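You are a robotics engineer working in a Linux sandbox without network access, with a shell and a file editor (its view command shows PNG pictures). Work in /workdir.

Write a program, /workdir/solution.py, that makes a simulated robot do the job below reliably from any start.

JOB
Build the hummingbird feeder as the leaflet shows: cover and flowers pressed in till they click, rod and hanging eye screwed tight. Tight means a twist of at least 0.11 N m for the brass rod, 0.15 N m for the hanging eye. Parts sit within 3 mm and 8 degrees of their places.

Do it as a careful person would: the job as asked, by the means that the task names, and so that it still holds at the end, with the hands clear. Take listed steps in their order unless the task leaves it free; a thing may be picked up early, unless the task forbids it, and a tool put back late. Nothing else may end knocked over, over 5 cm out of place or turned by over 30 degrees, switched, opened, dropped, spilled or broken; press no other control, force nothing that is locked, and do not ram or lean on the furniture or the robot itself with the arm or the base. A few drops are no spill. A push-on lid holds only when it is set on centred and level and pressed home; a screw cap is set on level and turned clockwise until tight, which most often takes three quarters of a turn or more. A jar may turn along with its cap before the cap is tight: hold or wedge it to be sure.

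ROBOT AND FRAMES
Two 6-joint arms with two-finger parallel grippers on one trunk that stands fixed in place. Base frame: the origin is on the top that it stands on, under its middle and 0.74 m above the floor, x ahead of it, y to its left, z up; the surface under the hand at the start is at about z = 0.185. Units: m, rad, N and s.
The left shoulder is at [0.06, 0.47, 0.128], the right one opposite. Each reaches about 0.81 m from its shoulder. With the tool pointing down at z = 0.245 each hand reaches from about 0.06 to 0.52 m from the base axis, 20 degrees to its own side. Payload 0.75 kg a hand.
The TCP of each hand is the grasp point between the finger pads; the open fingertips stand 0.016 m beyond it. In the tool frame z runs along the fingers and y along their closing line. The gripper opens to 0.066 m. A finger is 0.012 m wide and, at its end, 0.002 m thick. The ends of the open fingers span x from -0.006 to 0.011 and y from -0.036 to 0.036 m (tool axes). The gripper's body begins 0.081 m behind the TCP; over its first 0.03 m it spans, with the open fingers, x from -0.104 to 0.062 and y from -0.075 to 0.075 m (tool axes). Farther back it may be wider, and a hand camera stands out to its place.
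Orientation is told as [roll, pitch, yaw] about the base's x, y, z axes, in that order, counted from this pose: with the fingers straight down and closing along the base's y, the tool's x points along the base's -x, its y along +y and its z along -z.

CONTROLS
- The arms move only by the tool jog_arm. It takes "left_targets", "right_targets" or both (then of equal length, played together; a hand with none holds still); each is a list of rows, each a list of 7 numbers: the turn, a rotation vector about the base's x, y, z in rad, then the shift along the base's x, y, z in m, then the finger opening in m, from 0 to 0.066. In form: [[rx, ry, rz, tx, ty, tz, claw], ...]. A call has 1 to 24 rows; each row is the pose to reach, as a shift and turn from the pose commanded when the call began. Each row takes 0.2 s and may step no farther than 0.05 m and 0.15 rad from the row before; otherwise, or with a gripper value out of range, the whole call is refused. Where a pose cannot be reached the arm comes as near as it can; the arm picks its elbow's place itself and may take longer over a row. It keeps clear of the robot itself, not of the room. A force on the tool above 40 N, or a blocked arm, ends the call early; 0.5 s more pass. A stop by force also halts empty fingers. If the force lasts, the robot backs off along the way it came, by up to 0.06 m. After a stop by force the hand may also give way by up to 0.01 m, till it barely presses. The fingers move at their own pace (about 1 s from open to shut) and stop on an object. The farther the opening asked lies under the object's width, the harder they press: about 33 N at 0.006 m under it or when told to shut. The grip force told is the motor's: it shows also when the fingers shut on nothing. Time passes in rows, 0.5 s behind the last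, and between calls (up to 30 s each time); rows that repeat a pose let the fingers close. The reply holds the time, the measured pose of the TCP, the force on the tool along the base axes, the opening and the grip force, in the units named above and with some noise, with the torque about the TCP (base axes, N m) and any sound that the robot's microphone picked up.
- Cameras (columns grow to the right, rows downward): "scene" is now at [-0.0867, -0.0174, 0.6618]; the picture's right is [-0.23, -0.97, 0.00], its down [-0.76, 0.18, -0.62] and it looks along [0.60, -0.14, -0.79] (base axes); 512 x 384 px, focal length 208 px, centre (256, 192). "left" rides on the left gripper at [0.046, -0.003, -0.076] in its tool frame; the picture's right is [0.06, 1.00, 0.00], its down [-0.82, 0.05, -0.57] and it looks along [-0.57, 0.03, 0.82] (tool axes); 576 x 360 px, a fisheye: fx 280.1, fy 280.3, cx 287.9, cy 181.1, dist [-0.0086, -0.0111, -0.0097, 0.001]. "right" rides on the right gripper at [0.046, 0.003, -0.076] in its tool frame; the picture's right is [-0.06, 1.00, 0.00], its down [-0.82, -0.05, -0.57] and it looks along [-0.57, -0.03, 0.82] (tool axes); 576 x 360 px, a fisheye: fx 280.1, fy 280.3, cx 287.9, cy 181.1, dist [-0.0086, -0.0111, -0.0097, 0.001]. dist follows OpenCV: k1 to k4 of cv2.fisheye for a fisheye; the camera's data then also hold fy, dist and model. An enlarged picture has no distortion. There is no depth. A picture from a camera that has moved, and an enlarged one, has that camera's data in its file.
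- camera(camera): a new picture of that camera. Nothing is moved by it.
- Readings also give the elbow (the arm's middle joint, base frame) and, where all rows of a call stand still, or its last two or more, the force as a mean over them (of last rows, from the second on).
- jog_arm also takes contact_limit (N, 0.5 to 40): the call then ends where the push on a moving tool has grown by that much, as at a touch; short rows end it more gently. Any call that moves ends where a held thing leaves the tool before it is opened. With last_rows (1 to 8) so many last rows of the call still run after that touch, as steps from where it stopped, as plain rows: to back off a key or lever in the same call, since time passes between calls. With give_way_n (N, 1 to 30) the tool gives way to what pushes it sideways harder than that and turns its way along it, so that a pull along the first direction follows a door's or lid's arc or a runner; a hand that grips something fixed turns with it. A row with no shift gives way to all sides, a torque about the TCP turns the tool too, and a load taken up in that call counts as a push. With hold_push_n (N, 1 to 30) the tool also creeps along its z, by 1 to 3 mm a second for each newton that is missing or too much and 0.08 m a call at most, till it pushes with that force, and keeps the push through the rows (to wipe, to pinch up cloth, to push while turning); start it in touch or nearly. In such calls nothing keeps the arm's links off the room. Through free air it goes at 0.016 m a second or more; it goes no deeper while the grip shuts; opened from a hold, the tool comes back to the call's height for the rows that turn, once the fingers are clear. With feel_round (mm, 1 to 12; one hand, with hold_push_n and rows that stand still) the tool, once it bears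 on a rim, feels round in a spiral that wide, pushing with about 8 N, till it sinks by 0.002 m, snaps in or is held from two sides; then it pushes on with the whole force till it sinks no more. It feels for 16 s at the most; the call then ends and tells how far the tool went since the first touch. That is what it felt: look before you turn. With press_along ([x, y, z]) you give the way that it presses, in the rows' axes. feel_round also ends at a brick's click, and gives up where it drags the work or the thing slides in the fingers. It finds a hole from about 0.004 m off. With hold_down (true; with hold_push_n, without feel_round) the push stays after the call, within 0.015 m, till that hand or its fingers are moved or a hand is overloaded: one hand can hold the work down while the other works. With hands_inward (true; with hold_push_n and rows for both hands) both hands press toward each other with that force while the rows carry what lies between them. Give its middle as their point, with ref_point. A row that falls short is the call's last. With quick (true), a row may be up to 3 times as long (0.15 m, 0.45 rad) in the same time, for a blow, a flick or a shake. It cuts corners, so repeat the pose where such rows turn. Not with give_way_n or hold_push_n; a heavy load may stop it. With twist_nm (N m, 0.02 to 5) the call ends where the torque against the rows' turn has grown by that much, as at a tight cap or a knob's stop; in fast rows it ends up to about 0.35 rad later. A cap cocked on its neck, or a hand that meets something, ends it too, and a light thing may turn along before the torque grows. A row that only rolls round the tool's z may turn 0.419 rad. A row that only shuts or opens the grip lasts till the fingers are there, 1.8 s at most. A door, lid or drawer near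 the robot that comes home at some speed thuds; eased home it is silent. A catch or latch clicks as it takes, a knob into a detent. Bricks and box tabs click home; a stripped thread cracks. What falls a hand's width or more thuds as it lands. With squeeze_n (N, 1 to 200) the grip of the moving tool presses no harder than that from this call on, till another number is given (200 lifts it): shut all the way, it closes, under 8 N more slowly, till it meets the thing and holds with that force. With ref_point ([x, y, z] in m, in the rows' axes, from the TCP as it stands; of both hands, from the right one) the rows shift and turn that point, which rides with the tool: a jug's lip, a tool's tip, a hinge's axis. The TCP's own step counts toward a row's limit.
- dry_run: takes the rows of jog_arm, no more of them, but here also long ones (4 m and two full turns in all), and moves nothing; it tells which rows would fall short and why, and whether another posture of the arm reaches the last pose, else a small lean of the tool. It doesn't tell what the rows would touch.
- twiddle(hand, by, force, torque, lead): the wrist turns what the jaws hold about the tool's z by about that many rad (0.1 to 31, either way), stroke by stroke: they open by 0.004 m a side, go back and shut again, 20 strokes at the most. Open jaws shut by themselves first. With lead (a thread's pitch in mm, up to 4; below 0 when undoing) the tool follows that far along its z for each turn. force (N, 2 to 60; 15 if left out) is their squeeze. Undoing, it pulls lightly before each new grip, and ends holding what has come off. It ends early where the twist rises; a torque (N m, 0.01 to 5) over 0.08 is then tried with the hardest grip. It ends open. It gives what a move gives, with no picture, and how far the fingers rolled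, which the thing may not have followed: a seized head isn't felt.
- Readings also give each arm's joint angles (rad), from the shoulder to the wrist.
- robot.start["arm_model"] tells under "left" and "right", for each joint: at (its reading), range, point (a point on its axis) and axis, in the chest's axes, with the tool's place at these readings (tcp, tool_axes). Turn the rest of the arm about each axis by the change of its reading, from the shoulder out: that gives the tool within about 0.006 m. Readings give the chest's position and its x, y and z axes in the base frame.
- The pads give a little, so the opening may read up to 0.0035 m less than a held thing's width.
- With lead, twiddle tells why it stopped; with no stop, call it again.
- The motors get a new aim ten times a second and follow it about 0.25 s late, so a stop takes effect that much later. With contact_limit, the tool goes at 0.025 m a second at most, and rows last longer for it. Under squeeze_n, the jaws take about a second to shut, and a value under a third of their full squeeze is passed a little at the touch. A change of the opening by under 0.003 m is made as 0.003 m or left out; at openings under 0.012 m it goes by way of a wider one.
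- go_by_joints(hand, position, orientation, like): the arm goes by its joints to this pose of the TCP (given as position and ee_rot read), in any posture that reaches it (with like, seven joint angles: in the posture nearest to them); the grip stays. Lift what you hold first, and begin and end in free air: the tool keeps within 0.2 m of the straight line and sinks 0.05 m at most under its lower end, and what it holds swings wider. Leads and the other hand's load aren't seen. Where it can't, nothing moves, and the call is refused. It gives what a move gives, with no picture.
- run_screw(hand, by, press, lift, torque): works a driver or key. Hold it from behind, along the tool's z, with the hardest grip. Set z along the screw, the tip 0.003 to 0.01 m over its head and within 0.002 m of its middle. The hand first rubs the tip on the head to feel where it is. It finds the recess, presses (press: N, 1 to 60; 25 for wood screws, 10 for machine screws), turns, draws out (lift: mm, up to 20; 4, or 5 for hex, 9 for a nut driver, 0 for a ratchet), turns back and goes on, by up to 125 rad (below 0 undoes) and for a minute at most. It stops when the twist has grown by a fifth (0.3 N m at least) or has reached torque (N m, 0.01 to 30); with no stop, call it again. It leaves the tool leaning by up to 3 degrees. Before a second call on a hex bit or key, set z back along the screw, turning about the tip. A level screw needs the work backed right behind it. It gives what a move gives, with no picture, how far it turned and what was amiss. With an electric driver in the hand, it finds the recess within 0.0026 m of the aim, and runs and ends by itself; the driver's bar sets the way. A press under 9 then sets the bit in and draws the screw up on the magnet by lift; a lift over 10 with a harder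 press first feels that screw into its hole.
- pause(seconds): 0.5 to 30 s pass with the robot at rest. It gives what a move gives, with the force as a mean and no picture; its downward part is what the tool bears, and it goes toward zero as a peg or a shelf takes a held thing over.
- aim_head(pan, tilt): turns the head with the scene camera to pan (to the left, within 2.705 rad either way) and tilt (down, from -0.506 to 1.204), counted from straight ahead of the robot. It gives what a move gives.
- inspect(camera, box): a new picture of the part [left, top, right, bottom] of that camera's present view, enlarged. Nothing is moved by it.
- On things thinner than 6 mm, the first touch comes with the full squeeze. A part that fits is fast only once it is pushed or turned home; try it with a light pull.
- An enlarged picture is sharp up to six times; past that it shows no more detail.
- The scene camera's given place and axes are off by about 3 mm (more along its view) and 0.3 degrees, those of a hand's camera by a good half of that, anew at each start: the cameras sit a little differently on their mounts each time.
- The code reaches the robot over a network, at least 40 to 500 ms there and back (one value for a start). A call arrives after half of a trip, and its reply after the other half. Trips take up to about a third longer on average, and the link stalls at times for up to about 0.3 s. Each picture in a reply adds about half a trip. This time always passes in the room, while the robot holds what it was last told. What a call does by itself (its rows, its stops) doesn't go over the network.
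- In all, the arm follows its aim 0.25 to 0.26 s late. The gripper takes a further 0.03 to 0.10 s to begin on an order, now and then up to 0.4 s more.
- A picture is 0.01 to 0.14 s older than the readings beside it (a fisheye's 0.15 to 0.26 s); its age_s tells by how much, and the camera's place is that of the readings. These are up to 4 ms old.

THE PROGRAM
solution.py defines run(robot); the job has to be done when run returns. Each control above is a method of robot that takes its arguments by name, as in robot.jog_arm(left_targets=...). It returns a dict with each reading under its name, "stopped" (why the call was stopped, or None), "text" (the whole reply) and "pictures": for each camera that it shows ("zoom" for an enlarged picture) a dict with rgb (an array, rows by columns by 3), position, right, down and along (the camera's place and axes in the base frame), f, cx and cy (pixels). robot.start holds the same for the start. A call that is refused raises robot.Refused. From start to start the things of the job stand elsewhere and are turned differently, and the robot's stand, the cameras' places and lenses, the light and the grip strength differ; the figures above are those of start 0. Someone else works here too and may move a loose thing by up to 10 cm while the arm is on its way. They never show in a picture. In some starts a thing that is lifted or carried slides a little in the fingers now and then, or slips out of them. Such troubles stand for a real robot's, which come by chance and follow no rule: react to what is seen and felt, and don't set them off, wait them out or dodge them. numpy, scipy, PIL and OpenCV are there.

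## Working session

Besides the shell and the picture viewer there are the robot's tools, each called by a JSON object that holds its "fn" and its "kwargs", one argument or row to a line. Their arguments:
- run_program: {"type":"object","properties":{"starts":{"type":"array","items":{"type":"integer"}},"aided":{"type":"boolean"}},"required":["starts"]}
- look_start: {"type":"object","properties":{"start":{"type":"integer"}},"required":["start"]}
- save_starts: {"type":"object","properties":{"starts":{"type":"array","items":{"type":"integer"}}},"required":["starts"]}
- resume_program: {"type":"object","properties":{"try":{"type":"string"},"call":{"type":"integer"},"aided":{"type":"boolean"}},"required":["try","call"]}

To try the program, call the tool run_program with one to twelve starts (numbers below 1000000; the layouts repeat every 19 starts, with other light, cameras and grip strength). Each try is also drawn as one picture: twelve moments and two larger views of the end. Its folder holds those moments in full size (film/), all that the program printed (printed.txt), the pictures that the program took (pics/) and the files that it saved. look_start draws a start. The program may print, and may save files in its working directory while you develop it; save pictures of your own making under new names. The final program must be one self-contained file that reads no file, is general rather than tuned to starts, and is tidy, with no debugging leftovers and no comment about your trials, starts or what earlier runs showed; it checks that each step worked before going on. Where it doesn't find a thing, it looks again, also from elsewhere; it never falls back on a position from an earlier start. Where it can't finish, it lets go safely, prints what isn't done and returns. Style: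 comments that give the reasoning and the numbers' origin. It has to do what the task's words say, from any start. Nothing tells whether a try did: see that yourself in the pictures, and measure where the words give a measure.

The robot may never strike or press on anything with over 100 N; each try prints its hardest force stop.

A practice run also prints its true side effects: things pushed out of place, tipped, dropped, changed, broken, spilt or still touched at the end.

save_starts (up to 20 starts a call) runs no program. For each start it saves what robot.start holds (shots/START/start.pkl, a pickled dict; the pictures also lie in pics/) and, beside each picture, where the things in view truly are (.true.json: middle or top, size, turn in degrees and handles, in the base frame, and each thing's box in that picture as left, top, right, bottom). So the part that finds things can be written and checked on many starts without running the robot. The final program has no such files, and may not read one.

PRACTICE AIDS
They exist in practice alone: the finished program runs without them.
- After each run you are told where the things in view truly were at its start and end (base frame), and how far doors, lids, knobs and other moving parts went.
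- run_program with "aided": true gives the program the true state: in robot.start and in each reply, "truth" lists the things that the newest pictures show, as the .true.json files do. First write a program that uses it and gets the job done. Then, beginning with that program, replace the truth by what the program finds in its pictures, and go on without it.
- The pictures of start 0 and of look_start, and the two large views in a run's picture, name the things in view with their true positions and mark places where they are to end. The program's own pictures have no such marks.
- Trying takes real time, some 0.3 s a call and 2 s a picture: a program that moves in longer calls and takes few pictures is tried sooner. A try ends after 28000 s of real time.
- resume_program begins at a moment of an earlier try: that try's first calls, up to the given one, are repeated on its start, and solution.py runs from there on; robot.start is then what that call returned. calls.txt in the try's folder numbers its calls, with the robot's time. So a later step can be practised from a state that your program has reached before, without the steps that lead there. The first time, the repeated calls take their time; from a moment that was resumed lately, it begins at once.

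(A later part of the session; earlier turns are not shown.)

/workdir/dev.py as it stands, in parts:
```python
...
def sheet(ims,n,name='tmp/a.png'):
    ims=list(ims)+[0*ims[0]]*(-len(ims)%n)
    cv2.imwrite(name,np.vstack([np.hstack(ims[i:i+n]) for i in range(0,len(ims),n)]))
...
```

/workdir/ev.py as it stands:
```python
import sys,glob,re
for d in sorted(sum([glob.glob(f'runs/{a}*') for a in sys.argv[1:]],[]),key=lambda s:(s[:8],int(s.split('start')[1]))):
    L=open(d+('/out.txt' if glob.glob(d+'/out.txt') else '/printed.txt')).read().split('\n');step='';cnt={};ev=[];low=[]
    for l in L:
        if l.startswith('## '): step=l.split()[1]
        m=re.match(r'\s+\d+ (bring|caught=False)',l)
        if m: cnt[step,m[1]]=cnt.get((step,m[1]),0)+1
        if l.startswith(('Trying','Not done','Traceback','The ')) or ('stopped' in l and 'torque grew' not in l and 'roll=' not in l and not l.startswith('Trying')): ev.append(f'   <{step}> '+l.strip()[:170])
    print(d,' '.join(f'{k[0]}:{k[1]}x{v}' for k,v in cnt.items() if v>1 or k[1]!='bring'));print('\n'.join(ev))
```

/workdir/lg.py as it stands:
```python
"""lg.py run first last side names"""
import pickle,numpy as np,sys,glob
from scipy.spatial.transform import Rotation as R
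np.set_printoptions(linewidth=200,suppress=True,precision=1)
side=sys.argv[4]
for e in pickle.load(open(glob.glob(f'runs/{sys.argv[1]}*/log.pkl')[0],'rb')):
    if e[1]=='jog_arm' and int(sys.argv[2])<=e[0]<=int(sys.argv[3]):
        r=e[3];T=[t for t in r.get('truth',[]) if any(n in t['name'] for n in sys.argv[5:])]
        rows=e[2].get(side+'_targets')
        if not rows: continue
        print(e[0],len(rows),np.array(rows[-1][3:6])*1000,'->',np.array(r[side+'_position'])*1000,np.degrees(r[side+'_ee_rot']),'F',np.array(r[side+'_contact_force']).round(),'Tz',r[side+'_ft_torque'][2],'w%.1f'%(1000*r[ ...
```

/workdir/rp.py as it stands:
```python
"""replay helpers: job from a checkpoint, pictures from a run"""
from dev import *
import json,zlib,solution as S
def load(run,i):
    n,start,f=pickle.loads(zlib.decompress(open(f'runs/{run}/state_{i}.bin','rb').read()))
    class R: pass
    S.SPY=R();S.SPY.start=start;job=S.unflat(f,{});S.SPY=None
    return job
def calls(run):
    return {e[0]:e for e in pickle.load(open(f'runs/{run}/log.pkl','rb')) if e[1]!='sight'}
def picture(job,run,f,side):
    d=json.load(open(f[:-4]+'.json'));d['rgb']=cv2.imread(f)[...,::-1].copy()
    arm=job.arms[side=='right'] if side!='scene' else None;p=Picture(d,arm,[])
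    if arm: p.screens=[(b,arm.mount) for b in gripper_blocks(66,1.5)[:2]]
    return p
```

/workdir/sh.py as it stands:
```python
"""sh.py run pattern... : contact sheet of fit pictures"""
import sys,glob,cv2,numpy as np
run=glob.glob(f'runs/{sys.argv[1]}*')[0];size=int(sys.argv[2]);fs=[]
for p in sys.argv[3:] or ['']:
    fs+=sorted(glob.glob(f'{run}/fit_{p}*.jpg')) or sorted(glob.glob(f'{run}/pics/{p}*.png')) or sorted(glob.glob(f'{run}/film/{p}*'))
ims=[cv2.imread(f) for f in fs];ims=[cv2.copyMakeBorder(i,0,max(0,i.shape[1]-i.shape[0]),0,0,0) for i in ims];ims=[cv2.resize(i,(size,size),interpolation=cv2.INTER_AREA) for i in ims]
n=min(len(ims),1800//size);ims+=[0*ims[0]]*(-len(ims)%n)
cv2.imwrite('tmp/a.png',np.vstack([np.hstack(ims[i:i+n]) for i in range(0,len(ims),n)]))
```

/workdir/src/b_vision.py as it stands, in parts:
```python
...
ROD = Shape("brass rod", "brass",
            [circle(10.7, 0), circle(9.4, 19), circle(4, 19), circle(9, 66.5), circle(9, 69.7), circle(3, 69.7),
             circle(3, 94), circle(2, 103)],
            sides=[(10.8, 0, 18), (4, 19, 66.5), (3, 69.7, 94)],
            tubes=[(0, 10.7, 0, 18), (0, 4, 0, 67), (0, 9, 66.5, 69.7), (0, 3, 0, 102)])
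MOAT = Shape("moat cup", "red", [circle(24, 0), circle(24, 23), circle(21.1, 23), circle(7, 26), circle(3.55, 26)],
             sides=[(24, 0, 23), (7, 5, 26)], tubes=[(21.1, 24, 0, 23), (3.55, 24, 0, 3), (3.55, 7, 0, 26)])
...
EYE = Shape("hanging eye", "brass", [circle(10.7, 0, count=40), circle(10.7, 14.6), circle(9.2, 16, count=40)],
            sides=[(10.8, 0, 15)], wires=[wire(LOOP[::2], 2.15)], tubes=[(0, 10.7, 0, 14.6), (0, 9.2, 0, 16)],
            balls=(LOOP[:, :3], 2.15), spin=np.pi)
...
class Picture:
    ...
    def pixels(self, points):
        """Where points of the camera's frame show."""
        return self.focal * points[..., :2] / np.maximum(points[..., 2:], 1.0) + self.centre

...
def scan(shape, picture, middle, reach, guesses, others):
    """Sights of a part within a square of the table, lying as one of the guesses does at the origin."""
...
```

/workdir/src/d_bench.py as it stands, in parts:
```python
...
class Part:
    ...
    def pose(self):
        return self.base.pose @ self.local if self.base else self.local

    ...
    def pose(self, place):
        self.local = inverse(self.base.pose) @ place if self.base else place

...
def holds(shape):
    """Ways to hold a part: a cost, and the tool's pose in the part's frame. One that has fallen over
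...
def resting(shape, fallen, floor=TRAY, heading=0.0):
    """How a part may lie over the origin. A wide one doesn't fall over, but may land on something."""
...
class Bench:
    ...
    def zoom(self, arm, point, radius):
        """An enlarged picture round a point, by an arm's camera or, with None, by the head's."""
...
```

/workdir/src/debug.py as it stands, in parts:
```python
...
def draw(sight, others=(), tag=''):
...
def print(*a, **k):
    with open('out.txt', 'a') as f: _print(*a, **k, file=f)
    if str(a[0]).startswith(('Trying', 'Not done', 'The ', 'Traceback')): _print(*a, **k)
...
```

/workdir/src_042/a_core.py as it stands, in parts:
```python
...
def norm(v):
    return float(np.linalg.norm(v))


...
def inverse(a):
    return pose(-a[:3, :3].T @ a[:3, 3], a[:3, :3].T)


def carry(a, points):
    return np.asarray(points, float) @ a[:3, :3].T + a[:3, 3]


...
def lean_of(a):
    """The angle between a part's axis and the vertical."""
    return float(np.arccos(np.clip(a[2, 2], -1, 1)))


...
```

{"fn": "run_program", "kwargs": {
  "starts": [23,31,33,34,37,38,20,21,22,47],
  "aided": true
}}

```text
start 23: the program ran to its end; ended at 1008 s after 538 calls; force stops 0; side effects: none; picture: runs/045_start23/film.png
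truly, at the start (base frame, m): nectar basin middle [0.172, 0.009, 0.033], turned -4.0 degrees; perch ring middle [0.018, -0.215, 0.02], turned 91.0 degrees; ant moat cup middle [0.182, -0.151, 0.018], turned 91.0 degrees; feeder cover middle [0.027, 0.245, 0.02], turned 91.0 degrees; flower port middle [0.188, 0.188, 0.019], turned 91.0 degrees; flower port middle [0.187, 0.248, 0.019], turned 91.0 degrees; flower port middle [0.214, 0.341, 0.017], turned 87.0 degrees; brass rod middle [0.187, -0.223, 0.057], turned 91.0 degrees; hanging eye middle [0.188, -0.283, 0.029], turned 91.0 degrees; perch tray middle [0.068, -0.213, 0.007], turned 91.0 degrees; flower tray middle [0.067, 0.245, 0.009], turned 91.0 degrees
truly, at the end (base frame, m): nectar basin middle [0.019, -0.214, 0.038], turned 56.0 degrees; perch ring middle [0.018, -0.214, 0.026], turned 125.0 degrees; ant moat cup middle [0.018, -0.213, 0.146], turned 134.0 degrees; feeder cover middle [0.019, -0.214, 0.048], turned 128.0 degrees; flower port middle [0.056, -0.184, 0.049], turned 148.0 degrees; flower port middle [-0.026, -0.196, 0.049], turned 129.0 degrees; flower port middle [0.025, -0.261, 0.049], turned 107.0 degrees; brass rod middle [0.019, -0.214, 0.115], turned 121.0 degrees; hanging eye middle [0.019, -0.214, 0.183], turned 82.0 degrees; flower tray middle [0.066, 0.247, 0.009], turned 91.0 degrees; perch tray middle [0.069, -0.214, 0.007], turned 91.0 degrees
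Trying to put on the moat cup: the moat cup isn't where it should be.
The feeder is built.

start 31: the program ran to its end; ended at 1178 s after 624 calls; force stops 0; side effects: none; picture: runs/045_start31/film.png
truly, at the start (base frame, m): nectar basin middle [0.468, 0.004, 0.033], turned 79.0 degrees; perch ring middle [0.414, -0.249, 0.02], turned 89.0 degrees; ant moat cup middle [0.58, -0.191, 0.018], turned 89.0 degrees; feeder cover middle [0.434, 0.258, 0.02], turned 89.0 degrees; flower port middle [0.592, 0.194, 0.019], turned 89.0 degrees; flower port middle [0.593, 0.254, 0.019], turned 89.0 degrees; flower port middle [0.538, 0.352, 0.017], turned -88.0 degrees; brass rod middle [0.582, -0.263, 0.057], turned 89.0 degrees; hanging eye middle [0.581, -0.323, 0.029], turned 89.0 degrees; breakfast plate middle [0.255, -0.78, 0.196], turned 180.0 degrees; feeder leaflet middle [0.182, -0.035, 0.133], turned 90.0 degrees; berry bowl middle [0.295, -0.985, 0.208], turned 180.0 degrees; flower tray middle [0.474, 0.257, 0.009], turned 89.0 degrees; perch tray middle [0.464, -0.25, 0.007], turned 89.0 degrees
truly, at the end (base frame, m): nectar basin middle [0.41, -0.246, 0.038], turned 36.0 degrees; perch ring middle [0.41, -0.247, 0.026], turned 31.0 degrees; ant moat cup middle [0.409, -0.245, 0.146], turned 75.0 degrees; feeder cover middle [0.41, -0.246, 0.048], turned 58.0 degrees; flower port middle [0.45, -0.271, 0.049], turned 29.0 degrees; flower port middle [0.411, -0.198, 0.049], turned -12.0 degrees; flower port middle [0.367, -0.268, 0.049], turned 157.0 degrees; brass rod middle [0.41, -0.246, 0.115], turned 107.0 degrees; hanging eye middle [0.41, -0.246, 0.183], turned 17.0 degrees; breakfast plate middle [0.255,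 -0.78, 0.196], turned 180.0 degrees; perch tray middle [0.463, -0.25, 0.007], turned 89.0 degrees; flower tray middle [0.474, 0.257, 0.009], turned 89.0 degrees
Trying to press on the cover: the left arm was stopped: stopped in row 4 (left hand): the held thing left the tool; the commanded pose is now the measured one.
The feeder is built.

start 33: the program ran to its end; ended at 1105 s after 598 calls; force stops 0; side effects: none; picture: runs/045_start33/film.png
truly, at the start (base frame, m): nectar basin middle [0.518, -0.029, 0.033], turned -31.0 degrees; perch ring middle [0.435, -0.292, 0.02], turned 93.0 degrees; ant moat cup middle [0.596, -0.223, 0.018], turned 93.0 degrees; feeder cover middle [0.42, 0.258, 0.02], turned 90.0 degrees; flower port middle [0.58, 0.198, 0.019], turned 90.0 degrees; flower port middle [0.58, 0.258, 0.019], turned 90.0 degrees; flower port middle [0.523, 0.33, 0.017], turned -87.0 degrees; brass rod middle [0.604, -0.294, 0.057], turned 93.0 degrees; hanging eye middle [0.607, -0.354, 0.029], turned 93.0 degrees; breakfast plate middle [0.255, -0.78, 0.196], turned 180.0 degrees; feeder leaflet middle [0.178, 0.063, 0.133], turned 88.0 degrees; berry bowl middle [0.295, -0.985, 0.208], turned 180.0 degrees; flower tray middle [0.46, 0.258, 0.009], turned 90.0 degrees
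truly, at the end (base frame, m): nectar basin middle [0.436, -0.289, 0.038], turned -68.0 degrees; perch ring middle [0.436, -0.29, 0.026], turned 68.0 degrees; ant moat cup middle [0.437, -0.289, 0.146], turned 91.0 degrees; feeder cover middle [0.436, -0.289, 0.048], turned 57.0 degrees; flower port middle [0.476, -0.316, 0.049], turned 16.0 degrees; flower port middle [0.439, -0.242, 0.049], turned -4.0 degrees; flower port middle [0.393, -0.311, 0.049], turned -84.0 degrees; brass rod middle [0.436, -0.289, 0.115], turned 99.0 degrees; hanging eye middle [0.436, -0.289, 0.183], turned 15.0 degrees; perch tray middle [0.486, -0.289, 0.007], turned 93.0 degrees; breakfast plate middle [0.255, -0.78, 0.196], turned 180.0 degrees; flower tray middle [0.46, 0.258, 0.009], turned 90.0 degrees
The feeder is built.

start 34: the program ran to its end; ended at 906 s after 494 calls; force stops 0; side effects: none; picture: runs/045_start34/film.png
truly, at the start (base frame, m): nectar basin middle [0.518, -0.047, 0.033], turned -76.0 degrees; perch ring middle [0.425, -0.317, 0.02], turned 99.0 degrees; ant moat cup middle [0.579, -0.232, 0.018], turned 99.0 degrees; feeder cover middle [0.433, 0.203, 0.02], turned 93.0 degrees; flower port middle [0.624, 0.39, 0.012], turned -9.0 degrees; brass rod middle [0.593, -0.302, 0.057], turned 99.0 degrees; hanging eye middle [0.602, -0.362, 0.029], turned 99.0 degrees; feeder leaflet middle [0.18, -0.01, 0.133], turned 90.0 degrees; perch tray middle [0.474, -0.309, 0.007], turned 99.0 degrees
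truly, at the end (base frame, m): nectar basin middle [0.449, 0.2, 0.038], turned -41.0 degrees; perch ring middle [0.45, 0.2, 0.026], turned 148.0 degrees; ant moat cup middle [0.579, -0.232, 0.018], turned 99.0 degrees; feeder cover middle [0.449, 0.2, 0.048], turned 115.0 degrees; flower port middle [0.536, 0.195, 0.041], turned 10.0 degrees; flower port middle [0.492, 0.22, 0.049], turned 85.0 degrees; flower port middle [0.409, 0.227, 0.049], turned 120.0 degrees; brass rod middle [0.593, -0.302, 0.057], turned 99.0 degrees; hanging eye middle [0.602, -0.362, 0.029], turned 99.0 degrees; perch tray middle [0.474, -0.309, 0.007], turned 99.0 degrees; breakfast plate middle [0.255, -0.78, 0.196], turned 180.0 degrees; flower tray middle [0.474, 0.205, 0.009], turned 93.0 degrees
Trying to press in a flower: the flower didn't click.
Trying to press in a flower: can't find the flower.
Trying to press in a flower: can't find the flower.
Trying to press in a flower: the fingers didn't shut on the flower.
Trying to press in a flower: the flower isn't where it should be.
Trying to press in a flower: the left hand can't get near enough to look.
Trying to press in a flower: the left hand can't get near enough to look.
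Trying to press in a flower: the left hand can't get near enough to look.
Trying to press in a flower: the left hand can't get near enough to look.
Trying to press in a flower: the left hand can't get near enough to look.
Not done: press in a flower; set the rod on; screw the rod tight; put on the moat cup; set the eye on; screw the eye tight.

start 37: the program ran to its end; ended at 1048 s after 546 calls; force stops 0; side effects: none; picture: runs/045_start37/film.png
truly, at the start (base frame, m): nectar basin middle [0.476, 0.061, 0.033], turned 12.0 degrees; perch ring middle [0.418, -0.22, 0.02], turned 86.0 degrees; ant moat cup middle [0.587, -0.172, 0.018], turned 86.0 degrees; feeder cover middle [0.425, 0.292, 0.02], turned 92.0 degrees; flower port middle [0.587, 0.237, 0.019], turned 92.0 degrees; flower port middle [0.585, 0.297, 0.019], turned 92.0 degrees; flower port middle [0.545, 0.374, 0.017], turned 158.0 degrees; brass rod middle [0.585, -0.244, 0.057], turned 86.0 degrees; hanging eye middle [0.58, -0.304, 0.029], turned 86.0 degrees; breakfast plate middle [0.255, -0.73, 0.196], turned 180.0 degrees; berry bowl middle [0.295, -0.935, 0.208], turned 180.0 degrees
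truly, at the end (base frame, m): nectar basin middle [0.422, -0.213, 0.038], turned -43.0 degrees; perch ring middle [0.422, -0.213, 0.026], turned 39.0 degrees; ant moat cup middle [0.422, -0.213, 0.146], turned 82.0 degrees; feeder cover middle [0.422, -0.213, 0.048], turned 56.0 degrees; flower port middle [0.462, -0.24, 0.049], turned 16.0 degrees; flower port middle [0.426, -0.165, 0.049], turned -4.0 degrees; flower port middle [0.379, -0.234, 0.049], turned 35.0 degrees; brass rod middle [0.422, -0.213, 0.115], turned 72.0 degrees; hanging eye middle [0.422, -0.213, 0.183], turned 13.0 degrees; breakfast plate middle [0.255, -0.73, 0.196], turned 180.0 degrees; flower tray middle [0.465, 0.294, 0.009], turned 92.0 degrees; perch tray middle [0.469, -0.224, 0.007], turned 86.0 degrees
The feeder is built.

start 38: the simulator could not run this start; take another

start 20: the program ran to its end; ended at 973 s after 609 calls; force stops 0; side effects: none; picture: runs/045_start20/film.png
truly, at the start (base frame, m): nectar basin middle [0.478, 0.047, 0.033], turned 71.0 degrees; perch ring middle [0.408, -0.211, 0.02], turned 91.0 degrees; ant moat cup middle [0.573, -0.149, 0.018], turned 91.0 degrees; feeder cover middle [0.427, 0.292, 0.02], turned 86.0 degrees; flower port middle [0.582, 0.222, 0.019], turned 86.0 degrees; flower port middle [0.586, 0.282, 0.019], turned 86.0 degrees; flower port middle [0.493, 0.394, 0.017], turned -99.0 degrees; brass rod middle [0.577, -0.221, 0.057], turned 91.0 degrees; hanging eye middle [0.577, -0.281, 0.029], turned 91.0 degrees; breakfast plate middle [0.255, -0.73, 0.196], turned 180.0 degrees; berry bowl middle [0.295, -0.935, 0.208], turned 180.0 degrees; feeder leaflet middle [0.18, 0.04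, 0.133], turned 90.0 degrees; flower tray middle [0.466, 0.29, 0.009], turned 86.0 degrees
truly, at the end (base frame, m): nectar basin middle [0.41, -0.219, 0.038], turned 33.0 degrees; perch ring middle [0.41, -0.219, 0.026], turned 61.0 degrees; ant moat cup middle [0.41, -0.219, 0.146], turned 92.0 degrees; feeder cover middle [0.41, -0.219, 0.048], turned 72.0 degrees; flower port middle [0.456, -0.234, 0.049], turned 32.0 degrees; flower port middle [0.401, -0.172, 0.049], turned 22.0 degrees; flower port middle [0.374, -0.25, 0.049], turned 112.0 degrees; brass rod middle [0.41, -0.219, 0.115], turned 92.0 degrees; hanging eye middle [0.41, -0.219, 0.183], turned 37.0 degrees; breakfast plate middle [0.255, -0.73, 0.196], turned 180.0 degrees; flower tray middle [0.467, 0.29, 0.009], turned 86.0 degrees; perch tray middle [0.458, -0.211, 0.007], turned 91.0 degrees
Trying to put on the perch ring: the basin isn't where it should be.
Trying to set the eye on: the hanging eye isn't where it should be.
The feeder is built.

start 21: the simulator could not run this start; take another

start 22: the program ran to its end; ended at 972 s after 574 calls; force stops 0; side effects: none; picture: runs/045_start22/film.png
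truly, at the start (base frame, m): nectar basin middle [0.569, 0.005, 0.033], turned -111.0 degrees; perch ring middle [0.418, -0.283, 0.02], turned 88.0 degrees; ant moat cup middle [0.585, -0.229, 0.018], turned 88.0 degrees; feeder cover middle [0.451, 0.237, 0.02], turned 89.0 degrees; flower port middle [0.61, 0.176, 0.019], turned 89.0 degrees; flower port middle [0.611, 0.236, 0.019], turned 89.0 degrees; flower port middle [0.55, 0.406, 0.012], turned 123.0 degrees; brass rod middle [0.585, -0.301, 0.057], turned 88.0 degrees; hanging eye middle [0.583, -0.361, 0.029], turned 88.0 degrees; feeder leaflet middle [0.181, 0.048, 0.133], turned 91.0 degrees; perch tray middle [0.468, -0.285, 0.007], turned 88.0 degrees
truly, at the end (base frame, m): nectar basin middle [0.399, -0.289, 0.038], turned -171.0 degrees; perch ring middle [0.399, -0.29, 0.026], turned 54.0 degrees; ant moat cup middle [0.399, -0.289, 0.146], turned 90.0 degrees; feeder cover middle [0.399, -0.289, 0.048], turned 52.0 degrees; flower port middle [0.437, -0.319, 0.049], turned -28.0 degrees; flower port middle [0.406, -0.241, 0.049], turned -18.0 degrees; flower port middle [0.355, -0.307, 0.049], turned 22.0 degrees; brass rod middle [0.399, -0.289, 0.115], turned 91.0 degrees; hanging eye middle [0.399, -0.289, 0.183], turned 15.0 degrees; perch tray middle [0.466, -0.285, 0.007], turned 88.0 degrees; breakfast plate middle [0.255, -0.78, 0.196], turned 180.0 degrees; flower tray middle [0.491, 0.237, 0.009], turned 89.0 degrees
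The feeder is built.

start 47: the program ran to its end; ended at 933 s after 547 calls; force stops 0; side effects: none; picture: runs/045_start47/film.png
truly, at the start (base frame, m): nectar basin middle [0.564, 0.014, 0.033], turned -180.0 degrees; perch ring middle [0.41, -0.254, 0.02], turned 89.0 degrees; ant moat cup middle [0.576, -0.197, 0.018], turned 89.0 degrees; feeder cover middle [0.432, 0.267, 0.02], turned 93.0 degrees; flower port middle [0.595, 0.216, 0.019], turned 93.0 degrees; flower port middle [0.592, 0.276, 0.019], turned 93.0 degrees; flower port middle [0.586, 0.403, 0.01], turned 11.0 degrees; brass rod middle [0.578, -0.269, 0.057], turned 89.0 degrees; hanging eye middle [0.577, -0.329, 0.029], turned 89.0 degrees; feeder leaflet middle [0.179, 0.052, 0.133], turned 90.0 degrees; perch tray middle [0.46, -0.255, 0.007], turned 89.0 degrees; flower tray middle [0.472, 0.269, 0.009], turned 93.0 degrees
truly, at the end (base frame, m): nectar basin middle [0.407, -0.25, 0.038], turned 121.0 degrees; perch ring middle [0.407, -0.251, 0.026], turned 45.0 degrees; ant moat cup middle [0.407, -0.25, 0.146], turned 79.0 degrees; feeder cover middle [0.407, -0.25, 0.048], turned 49.0 degrees; flower port middle [0.443, -0.281, 0.049], turned 10.0 degrees; flower port middle [0.416, -0.203, 0.049], turned -1.0 degrees; flower port middle [0.362, -0.266, 0.049], turned -151.0 degrees; brass rod middle [0.407, -0.25, 0.115], turned 100.0 degrees; hanging eye middle [0.407, -0.25, 0.183], turned 3.0 degrees; breakfast plate middle [0.255, -0.73, 0.196], turned 180.0 degrees; perch tray middle [0.46, -0.255, 0.007], turned 89.0 degrees; flower tray middle [0.472, 0.27, 0.009], turned 93.0 degrees
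The feeder is built.
```

```bash
cd /workdir; python3 ev.py 045 | grep -v "^   <6>\|is built"; awk '/## 4/{f=1} f' runs/045_start34/out.txt | cut -c1-150 | grep -v " aim l" | head -120
```

```text
runs/045_start20 10:bringx2 10:caught=Falsex1
   <2> Trying to put on the perch ring: the basin isn't where it should be.
   <10> Trying to set the eye on: the hanging eye isn't where it should be.
runs/045_start22 9:bringx2
runs/045_start23 5:bringx2 6:bringx2
   <9> Trying to put on the moat cup: the moat cup isn't where it should be.
runs/045_start31 
   <3> [79] jog_arm stopped in row 4 (left hand): the held thing left the tool; the commanded pose i
   <3> Trying to press on the cover: the left arm was stopped: stopped in row 4 (left hand): the held thing left the tool; the commanded pose is now the measured one.
runs/045_start33 3:bringx2
runs/045_start34 4:bringx2
   <4> [165] jog_arm stopped in row 3 (left hand): the held thing left the tool; the commanded pose i
   <4> Trying to press in a flower: the flower didn't click.
   <4> Trying to press in a flower: can't find the flower.
   <4> Trying to press in a flower: can't find the flower.
   <5> Trying to press in a flower: the fingers didn't shut on the flower.
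   <5> [415] jog_arm stopped in row 4 (left hand): the held thing left the tool; the commanded pose i
runs/045_start37 
runs/045_start47 
## 4 press in a flower call 116 t 192.0
 [119] sight_of cover by left m0.87 s0.94 at [403.6 -39.1  32.1] moved [ 1.2 -0.   1. ] [-0.1 -0.   0.1]
 [122] sight_of cover by left m0.84 s0.72 at [403.7 -38.4  31. ] moved [ 0.1  0.6 -1. ] [-0.1 -0.   0. ]
 [128] sight_of cover by left m0.91 s0.40 at [401.1 -37.4  47.6] moved [-2.2  0.1 -0.2] [-0.3 -0.1 -0. ]
   128 grasp l tilt22 [400.9 -34.6  81.6] [ 10.7 -18.4] F [ -1.  -1. -13.] Tz -0.03 roll 0.084 w 31.6 | 403 -41 45 y90.0 t1
 [131] sight_of cover by left m0.93 s0.41 at [428.4 202.2  58.5] moved [ 0. -0. -0.] [ 0.  -0.  -0.1]
 [136] sight_of cover by left m0.88 s0.74 at [430.6 204.4  35.2] moved [ 0.9 -0.1 -0.5] [ 0.1 -0.1  0.2]
 [139] sight_of cover by left m0.94 s0.95 at [431.1 203.1  37.4] moved [ 0.6 -1.2  2.2] [ 0.1 -0.   0. ]
 [142] sight_of flower by left m0.84 s1.00 at [590.5 152.7  12.2] moved [-5.2  5.9  6.5] [-0.1  0.2 -3.3]
 [145] sight_of flower by left m0.88 s1.00 at [592.5 155.3  10.2] moved [ 2.   2.6 -2. ] [ 0.  0. -0.]
 [151] sight_of flower by left m0.86 s0.68 at [592.5 154.2  38.9] moved [-1.1 -1.4 -0.2] [-0.8 -1.7  0.8]
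   151 grasp l tilt22 [590.7 159.2  70.1] [ 11.6 -18.3] F [-1.  1. -8.] Tz 0.05 roll 0.602 w 25.7
 [154] sight_of flower by left m0.84 s0.69 at [478.1 216.9  70.2] moved [ 0.1  0.1 -0.1] [ 0.2 -0.1  0.2]
 [154] sight_of cover by left m0.86 s0.37 at [429.4 201.8  35.2] moved [-1.7 -1.2 -2.2] [ 0.3 -0.   0.1]
   156 bring l tilt20 [471.1 221.   76.7] [19.1 -4.7] F [-9.  6.  0.] Tz -0.05 roll -0.514 w 25.7 | 434 202 6 y-46.0 t0
 [159] sight_of flower by left m0.78 s0.66 at [473.6 218.9  42.7] moved [-1.1  0.3  0.3] [ 0.8  2.4 -0.2]
   159 insert l tilt20 [471.2 221.   73.8] [19.  -4.5] F [-1.  1.  6.] Tz 0.08 roll -0.518 w 25.5 | 435 203 6 y-46.0 t0
   [165] jog_arm stopped in row 3 (left hand): the held thing left the tool; the commanded pose i 
   165 press l tilt18 [468.9 224.2  63.1] [17.4 -3.7] F [-2.  0.  2.] Tz -0.02 roll -0.515 w 0.0 | 437 202 6 y-47.0 t0
Trying to press in a flower: the flower didn't click.
!! recover None call 166
 [179] sight_of flower by left m0.15 s1.00 at [497.7 193.6  46.9] moved [ 24.1 -25.2   4.1] [-0.3  0.2 -1. ]
 [179] sight_of flower by left m0.16 s1.00 at [501.1 193.3  56.3] moved [ 27.5 -25.6  13.6] [  2.2 -14.1 -21.2]
Trying to press in a flower: can't find the flower.
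!! recover None call 217
 [230] sight_of flower by left m0.08 s0.74 at [447.1 195.4  38.2] moved [-26.5 -23.5  -4.5] [-0.2 -0.  -3.6]
 [230] sight_of flower by left m0.12 s1.00 at [484.8 200.9  63.4] moved [ 11.2 -17.9  20.7] [-1.8 -7.1  2.7]
Trying to press in a flower: can't find the flower.
!! recover None call 268
 [281] sight_of flower by left m0.07 s1.00 at [500.4 207.6  45.4] moved [ 26.8 -11.3   2.6] [ 1.2 -0.3 21. ]
 [281] sight_of flower by left m0.08 s0.60 at [450.2 195.6  35.6] moved [-23.4 -23.3  -7.2] [-2.8 -7.2  2.5]
## 4 press in a flower call 315 t 583.2
 [320] sight_of cover by left m0.92 s0.89 at [434.5 197.5  37.4] moved [ 5.1 -4.3  2.2] [ 0.1  0.  -1.4]
 [323] sight_of flower by left m0.85 s1.00 at [592.1 216.3  11.8] moved [-1.8  9.2  7.3] [ 0.1 -0.1 -4.1]
 [326] sight_of flower by left m0.90 s1.00 at [588.  209.3  11.4] moved [-4.1 -7.1 -0.4] [-0.  -0.1 -0.3]
 [331] sight_of flower by left m0.90 s0.69 at [589.4 209.6  39.3] moved [ 1.5 -1.5  0.7] [ 0.2 -2.9  0.3]
   331 grasp l tilt15 [585.3 210.8  68.7] [14.8  1. ] F [-2. -0. -9.] Tz -0.04 roll -0.592 w 25.7
 [334] sight_of flower by left m0.84 s0.70 at [481.  211.6  70.3] moved [-0.3  0.1  0.3] [0.2 0.2 0.1]
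 [334] sight_of cover by left m0.83 s0.36 at [432.7 200.2  36.2] moved [-1.8  2.8 -1.2] [ 0.2 -0.1  0. ]
   339 bring l tilt12 [476.4 216.7  78.2] [11.4 -1.7] F [-2.  2.  5.] Tz 0.03 roll -0.421 w 25.5 | 437 201 6 y-47.0 t0
 [341] sight_of flower by left m0.85 s0.67 at [477.5 215.6  43.3] moved [-0.5  0.1  0.5] [ 0.2  0.8 -0.1]
   341 insert l tilt11 [476.2 217.   72.5] [11.  -1.4] F [-5.  2.  4.] Tz 0.06 roll -0.422 w 25.5 | 438 201 6 y-47.0 t0
   [346] jog_arm  ['heard: snap']
   346 press l tilt11 [475.5 217.   69.7] [10.6 -1.5] F [-4.  3. 19.] Tz 0.0 roll -0.413 w 24.8 | 438 201 4 y-48.0 t0
== 4 at call 349
## 5 press in a flower call 349 t 643.8
 [352] sight_of flower by left m0.93 s1.00 at [618.6 389.7   6.7] moved [2.6 7.7 1.9] [ 0.1 -0.  -1.6]
 [355] sight_of flower by left m0.90 s1.00 at [619.  387.2   5.6] moved [ 0.4 -2.5 -1.1] [ 0.  -0.  -0.1]
Trying to press in a flower: the fingers didn't shut on the flower.
!! recover flower call 363
 [376] sight_of flower by left m0.24 s1.00 at [617.2 410.3  -3.3] moved [-1.8 23.  -8.9] [-0.   0.1 18.4]
 [376] sight_of flower by left m0.31 s1.00 at [615.3 408.8   5.2] moved [-3.7 21.5 -0.4] [  6.8  -3.8 -20.1]
## 5 press in a flower call 380 t 696.7
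 [383] sight_of cover by left m0.88 s0.94 at [435.1 199.1  37.4] moved [ 2.4 -1.1  1.2] [-0.   0.1 -0.5]
 [386] sight_of flower by left m0.79 s1.00 at [621.4 399.6   8.8] moved [ 2.2  0.4 -1.5] [-0.7 -1.8 -1.9]
 [389] sight_of flower by left m0.78 s1.00 at [624.8 399.9  10.9] moved [3.4 0.3 2.1] [-0.   0.2 -0.2]
 [395] sight_of flower by left m0.82 s0.70 at [625.3 401.   37.8] moved [ 1.2 -0.6 -0. ] [ 0.5  1.3 -1. ]
   395 grasp l tilt21 [628.  420.7  60.5] [ -1.5 -20.6] F [-3. -1. -9.] Tz 0.12 roll -1.235 w 25.7
 [398] sight_of flower by left m0.86 s0.70 at [402.8 229.8  71.6] moved [-0.1  0.1  0.1] [ 0.  -0.   0.3]
 [398] sight_of cover by left m0.87 s0.40 at [433.4 201.6  34.4] moved [-1.7  2.5 -3. ] [ 0.1 -0.1 -0.1]
   404 bring l tilt29 [394.6 237.9  74. ] [ 22.4 -15.9] F [-7.  3.  2.] Tz -0.06 roll -0.043 w 25.7 | 438 200 6 y-48.0 t0
 [407] sight_of flower by left m0.85 s0.64 at [396.9 234.2  41.5] moved [-0.7  0.2  0.5] [ 0.   1.3 -0.3]
   407 insert l tilt28 [395.  238.   70.8] [ 22.2 -15.8] F [-4.  0.  6.] Tz 0.0 roll -0.041 w 25.5 | 439 200 6 y-48.0 t0
   [414] jog_arm  ['heard: snap']
   414 press l tilt27 [391.8 239.9  64.2] [ 21.2 -15.3] F [-1. -2. 24.] Tz 0.02 roll -0.029 w 23.0 | 440 200 4 y-48.0 t0
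   [415] jog_arm stopped in row 4 (left hand): the held thing left the tool; the commanded pose i 
== 5 at call 417
## 6 press in a flower call 417 t 757.4
 [420] sight_of flower by left m0.21 s0.62 at [ 570.4 -276.5    7.5] moved [-27.9 -26.7   4.5] [13.7 -8.3 -0.6]
 [420] sight_of flower by left m0.18 s1.00 at [ 622.9 -222.9  -10.3] moved [ 24.6  27.  -13.3] [3.9 8.1 7.9]
Trying to press in a flower: the flower isn't where it should be.
!! recover flower call 420
 [434] sight_of flower by right m0.13 s1.00 at [ 593.7 -274.2   -4.8] moved [ -4.6 -24.3  -7.8] [ 5.2 -0.8 -0.5]
 [434] sight_of flower by right m0.15 s1.00 at [ 592.  -273.7   -2.3] moved [ -6.3 -23.9  -5.3] [ 4.4  5.5 -0.1]
## 6 press in a flower call 442 t 804.6
 [447] sight_of cover by left m0.79 s0.94 at [445.6 198.3  37.7] moved [12.2 -3.3  3.3] [-0.  -0.   6.7]
Trying to press in a flower: the left hand can't get near enough to look.
!! recover None call 447
## 6 press in a flower call 454 t 833.7
 [457] sight_of cover by left m0.81 s0.95 at [446.7 201.8  37.3] moved [ 1.1  3.5 -0.4] [-0.1 -0.  -0. ]
Trying to press in a flower: the left hand can't get near enough to look.
!! recover None call 457
## 6 press in a flower call 464 t 851.3
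 [467] sight_of cover by left m0.78 s0.95 at [446.4 196.5  37.4] moved [-0.2 -5.4  0.2] [ 0.1 -0.   0. ]
Trying to press in a flower: the left hand can't get near enough to look.
!! recover None call 467
## 6 press in a flower call 474 t 869.4
 [477] sight_of cover by left m0.82 s0.94 at [448.5 203.1  37.6] moved [2.1 6.7 0.1] [-0.2 -0.  -0.1]
Trying to press in a flower: the left hand can't get near enough to look.
!! recover None call 477
## 6 press in a flower call 484 t 888.8
 [487] sight_of cover by left m0.83 s0.97 at [446.2 200.3  37.4] moved [-2.4 -2.9 -0.1] [-0.  -0.1  0.1]
Trying to press in a flower: the left hand can't get near enough to look.
Not done: press in a flower; set the rod on; screw the rod tight; put on the moat cup; set the eye on; screw the eye tight.
```

```bash
cd /workdir && python3 lg.py 045_start34 155 166 left flower | cut -c1-230; echo; python3 lg.py 045_start34 356 363 left flower | cut -c1-200;  echo; python3 lg.py 045_start34 404 416 left flower | cut -c1-130; python3 sh.py 045_start34 450 151 154_c 159 179 320 355 386 420
```

```text
155 2 [-1.9 -1.1 -1.1] -> [472.  218.8 101.2] [ -0.5 -23.  -11.9] F [-0. -1. -4.] Tz -0.09 w25.7 | 483 218 78 y141.0 t2 | 593 211 19 y93.0 t0 | 624 390 12 y-9.0 t0 | 473 205 9 y93.0 t0 
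156 7 [ -0.8   1.2 -34. ] -> [470.6 219.6  77. ] [  0.7 -20.5 -12.3] F [-9.  6.  0.] Tz -0.05 w25.7 | 480 219 53 y141.0 t4 | 593 211 19 y93.0 t0 | 624 390 12 y-9.0 t0 | 473 205 9 y93.0 t0 
157 3 [-0.2 -0.1 -4.3] -> [470.5 219.5  74.4] [  0.7 -20.3 -12.2] F [-1.  0.  7.] Tz 0.1 w25.5 | 480 219 51 y141.0 t4 | 593 211 19 y93.0 t0 | 624 390 12 y-9.0 t0 | 473 205 9 y93.0 t0 
158 2 [ 0.1 -0.3  0. ] -> [470.6 219.5  74.1] [  0.7 -20.3 -12.2] F [-1.  1.  6.] Tz 0.08 w25.5 | 480 219 50 y141.0 t3 | 593 211 19 y93.0 t0 | 624 390 12 y-9.0 t0 | 473 205 9 y93.0 t0 
160 3 [-1.4  0.7 -4.2] -> [470.5 219.2  73.2] [  0.7 -20.3 -12.3] F [-3.  1. 10.] Tz 0.14 w25.5 | 481 219 50 y141.0 t0 | 593 211 19 y93.0 t0 | 624 390 12 y-9.0 t0 | 473 205 9 y93.0 t0 
161 3 [-1.4  0.7 -4.1] -> [470.6 219.2  73. ] [  0.7 -20.3 -12.4] F [-4.  2. 12.] Tz 0.03 w25.5 | 481 219 50 y141.0 t0 | 593 211 19 y93.0 t0 | 624 390 12 y-9.0 t0 | 473 205 9 y93.0 t0 
162 3 [-1.4  0.8 -4.1] -> [470.7 219.2  73. ] [  0.7 -20.3 -12.4] F [-3.  2. 15.] Tz 0.09 w25.5 | 481 219 50 y140.0 t0 | 593 211 19 y93.0 t0 | 624 390 12 y-9.0 t0 | 473 205 9 y93.0 t0 
163 3 [-1.5  0.8 -4.1] -> [469.3 219.5  70.9] [  0.8 -19.8 -12.3] F [-10.   6.  12.] Tz -0.07 w24.5 | 481 219 50 y140.0 t1 | 593 211 19 y93.0 t0 | 624 390 12 y-9.0 t0 | 473 205 9 y93.0 t0 
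164 3 [-1.5  0.8 -4.1] -> [469.  219.5  70.4] [  0.7 -19.7 -12.3] F [-4.  2. 16.] Tz -0.03 w24.1 | 481 219 50 y140.0 t1 | 593 211 19 y93.0 t0 | 624 390 12 y-9.0 t0 | 473 205 9 y93.0 t0 
165 3 [-1.5  0.8 -4. ] -> [468.4 222.9  63.4] [  1.2 -18.5 -11.9] F [-2.  0.  2.] Tz -0.02 w0.0 | 521 192 42 y-4.0 t13 | 593 211 19 y93.0 t0 | 624 390 12 y-9.0 t0 | 473 205 9 y93.0 t0 STOP
166 4 [ 2.7 -1.6 13. ] -> [468.6 222.9  63.8] [  1.3 -18.6 -11.7] F [ 7. -3. -6.] Tz -0.01 w0.0 | 522 192 42 y-4.0 t13 | 593 211 19 y93.0 t0 | 624 390 12 y-9.0 t0 | 473 205 9 y93.0 t0 

356 4 [ -3.   -3.7 -23.8] -> [617.8 385.   56.8] [ 2.1 -8.2 19.7] F [-16.   4.  -0.] Tz -0.1 w42.8 | 624 390 12 y-9.0 t0 | 473 205 9 y93.0 t0 
357 4 [  0.4   2.8 -22.6] -> [618.6 384.7  36.7] [ 1.9 -8.3 19.5] F [ 6. -1.  6.] Tz 0.03 w42.8 | 624 390 12 y-9.0 t0 | 473 205 9 y93.0 t0 
358 2 [ 2.4 -1.1 15.2] -> [616.  385.6  35.8] [ 2.4 -7.7 19.5] F [-7.  2. -4.] Tz 0.03 w42.8 | 624 390 12 y-9.0 t0 | 473 205 9 y93.0 t0 
359 2 [ 1.1 -0.8 -0.6] -> [616.6 385.5  36.3] [ 2.3 -7.9 19.5] F [-9.  1. -3.] Tz 0.04 w42.8 | 624 390 12 y-9.0 t0 | 473 205 9 y93.0 t0 
360 2 [0.1 0.  0.5] -> [618.1 385.2  36.7] [ 2.1 -8.2 19.5] F [10. -2.  1.] Tz 0.05 w42.8 | 624 390 12 y-9.0 t0 | 473 205 9 y93.0 t0 
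361 2 [-1.1  0.3  0.1] -> [618.4 385.2  36.6] [ 2.1 -8.3 19.5] F [21. -4.  1.] Tz 0.01 w42.8 | 624 390 12 y-9.0 t0 | 473 205 9 y93.0 t0 
362 2 [-0.2  0.1 -0.2] -> [616.  385.4  36.4] [ 2.2 -7.8 19.5] F [-7.  2. -4.] Tz -0.07 w42.8 | 624 390 12 y-9.0 t0 | 473 205 9 y93.0 t0 
363 3 [0. 0. 0.] -> [617.5 385.7  37.9] [ 2.3 -8.1 19.4] F [16. -4.  2.] Tz 0.04 w0.0 | 627 411 10 y-151.0 t51 | 473 205 9 y93.0 t0 

404 7 [ -1.8   2.3 -33. ] -> [392.9 236.   73.3] [ -0.4 -28.3 -33.5] F [-7.  3.  2.] Tz -0.06 w25.7 | 522 188 42 y-3.0 t12 | 484 2
405 3 [-0.7  0.2 -4.2] -> [392.9 236.   70.9] [ -0.4 -28.  -33.6] F [ 0. -2.  7.] Tz 0.0 w25.5 | 523 188 42 y-3.0 t12 | 485 215 49
406 2 [ 0.3 -0.2  0. ] -> [392.9 236.1  70.4] [ -0.4 -28.  -33.6] F [-4.  0.  6.] Tz 0.0 w25.5 | 523 188 42 y-3.0 t12 | 485 215 49
408 3 [-1.4  1.  -3.4] -> [392.6 236.4  69.5] [ -0.4 -27.9 -33.6] F [-6.  4.  5.] Tz 0.07 w25.3 | 523 188 42 y-3.0 t12 | 485 215 4
409 3 [-1.4  1.  -3.4] -> [392.8 236.3  69.3] [ -0.3 -27.9 -33.8] F [-2.  2. 14.] Tz 0.05 w25.3 | 523 188 42 y-3.0 t12 | 485 215 4
410 3 [-1.4  1.  -3.3] -> [392.8 236.3  69.2] [ -0.1 -27.9 -34.1] F [-4.  2. 15.] Tz 0.03 w25.3 | 523 188 42 y-3.0 t12 | 485 215 4
411 3 [-1.5  1.  -3.3] -> [392.8 236.1  69.1] [ -0.1 -28.  -34.1] F [-1. -1. 21.] Tz -0.08 w25.3 | 524 188 42 y-3.0 t12 | 485 215 
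412 3 [-1.5  1.  -3.3] -> [392.2 237.   67.7] [ -0.4 -27.6 -33.9] F [-8.  3. 18.] Tz -0.01 w24.8 | 524 188 42 y-3.0 t12 | 485 215 
413 3 [-1.5  1.1 -3.2] -> [390.7 237.7  65.1] [ -0.3 -26.9 -33.7] F [-4.  2. 18.] Tz 0.0 w23.6 | 524 187 42 y-3.0 t12 | 485 215 49
414 3 [-1.5  1.1 -3.2] -> [390.1 238.   63.5] [ -0.4 -26.8 -33.8] F [-1. -2. 24.] Tz 0.02 w23.0 | 524 187 42 y-3.0 t12 | 485 215 4
415 4 [ 8.5 -6.  24.7] -> [390.4 240.2  62.9] [ -0.1 -26.6 -34. ] F [-1.  0. -0.] Tz -0.05 w0.0 | 536 195 41 y10.0 t7 | 492 220 49
416 6 [ 2.9 -0.9  8.7] -> [391.2 239.7  63.7] [ -0.1 -26.9 -33.9] F [ 8. -6. -5.] Tz 0.03 w16.0 | 536 195 41 y10.0 t7 | 492 220 49
```

View /workdir/tmp/a.png

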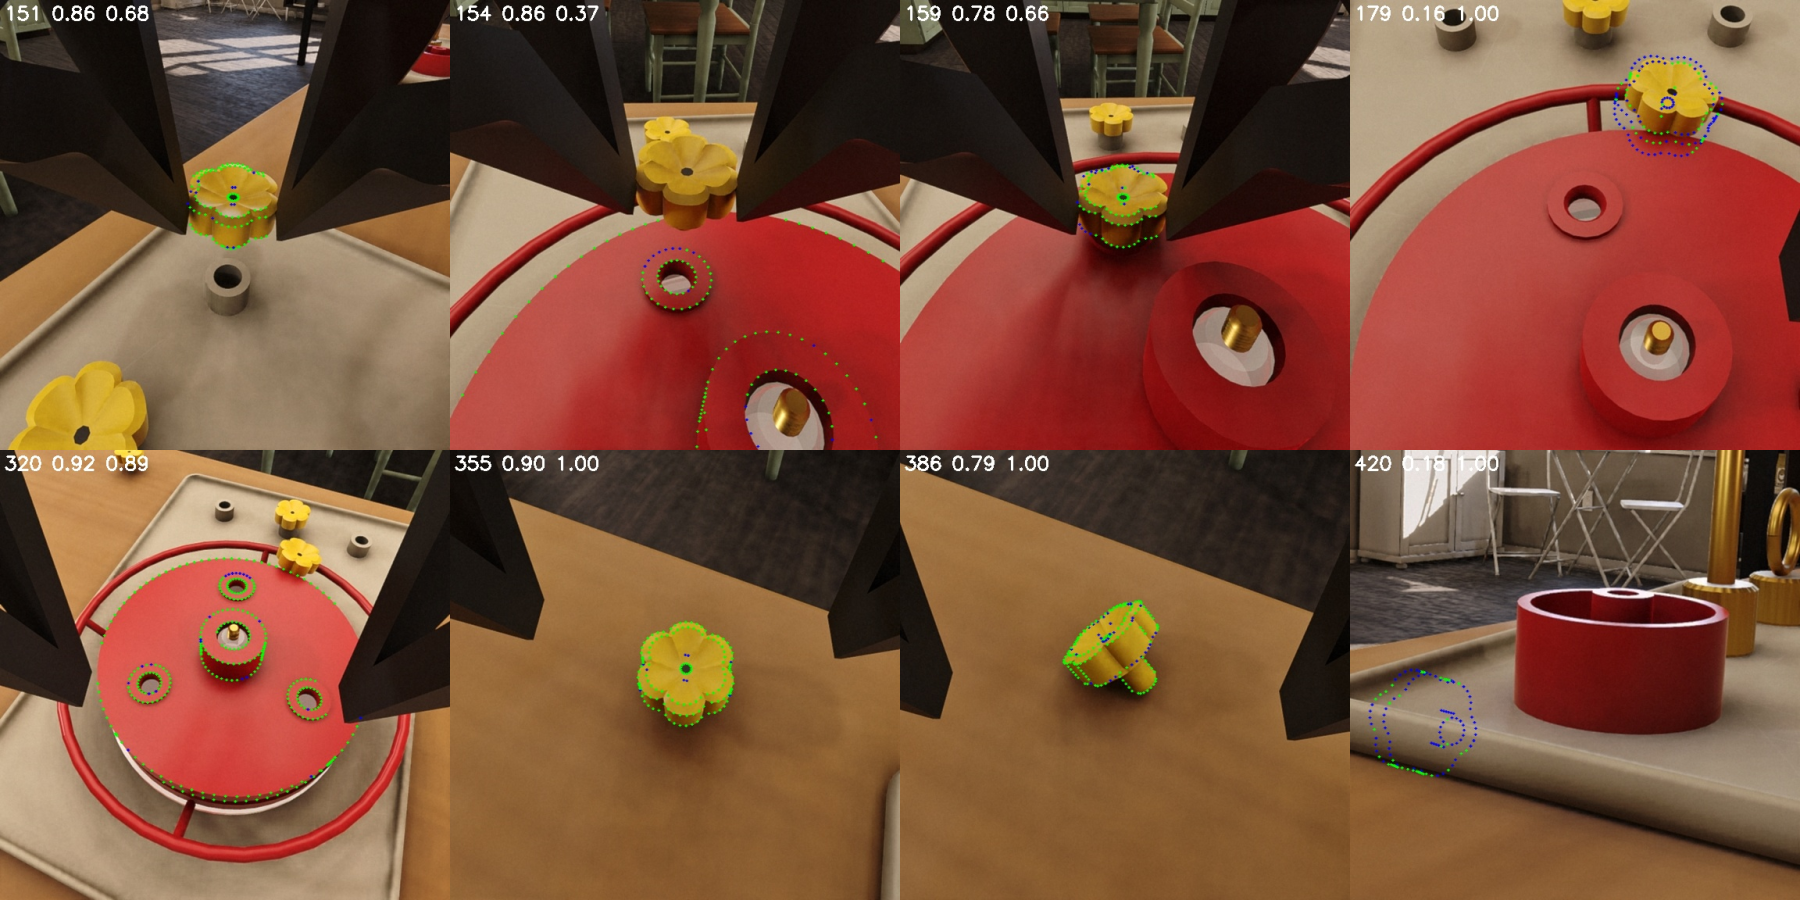

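```bash
cd /workdir && cat > k1.py <<'E'
from rp import *
import sys
run=sys.argv[1];target=np.array(eval(sys.argv[2]),float);shape=eval(sys.argv[3]);lo,hi=int(sys.argv[4]),int(sys.argv[5]);floor=float(sys.argv[6])
job=load(run,3);C=calls(run)
ns=[n for n,e in C.items() if e[1]=='inspect'];fs=sorted(glob.glob(f'runs/{run}/pics/*zoom.png'));F=dict(zip(ns,fs))
ims=[]
for n in ns:
    side=C[n][2]['camera']
    if side=='scene' or not lo<=n<=hi: continue
    p=picture(job,run,F[n],side);u=p.pixels(carry(inverse(p.pose),target))
    if not p.holds(u) or carry(inverse(p.pose),target)[2]<0: continue
    others=[(o.shape,o.pose) for o in job.known if o.shape in (ROD,MOAT,EYE)]
    t=time.time();S_=scan(shape,p,target*(1,1,0),0,resting(shape,True,floor),others);S_.sort(key=lambda s:-s.match)
    print(n,side,u,'f/d %.1f'%(p.focal/norm(p.pose[:3,3]-target)),[(round(float(s.match),2),round(s.shown,2),s.pose[:3,3].round().tolist(),round(np.degrees(lean_of(s.pose)))) for s in S_[:4]],round(time.time()-t,1))
    if S_: ims.append(draw(S_[:1],450))
sheet(ims,min(4,len(ims)))
E
python3 k1.py 045_start34 598,-250,12 FLOWER 295 315 5; python3 k1.py 045_start34 598,-250,12 FLOWER 435 442 5; cp tmp/a.png tmp/b.png; python3 k1.py 045_start34 518,192,42 FLOWER 179 200 31
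```

```text
(no output)
```

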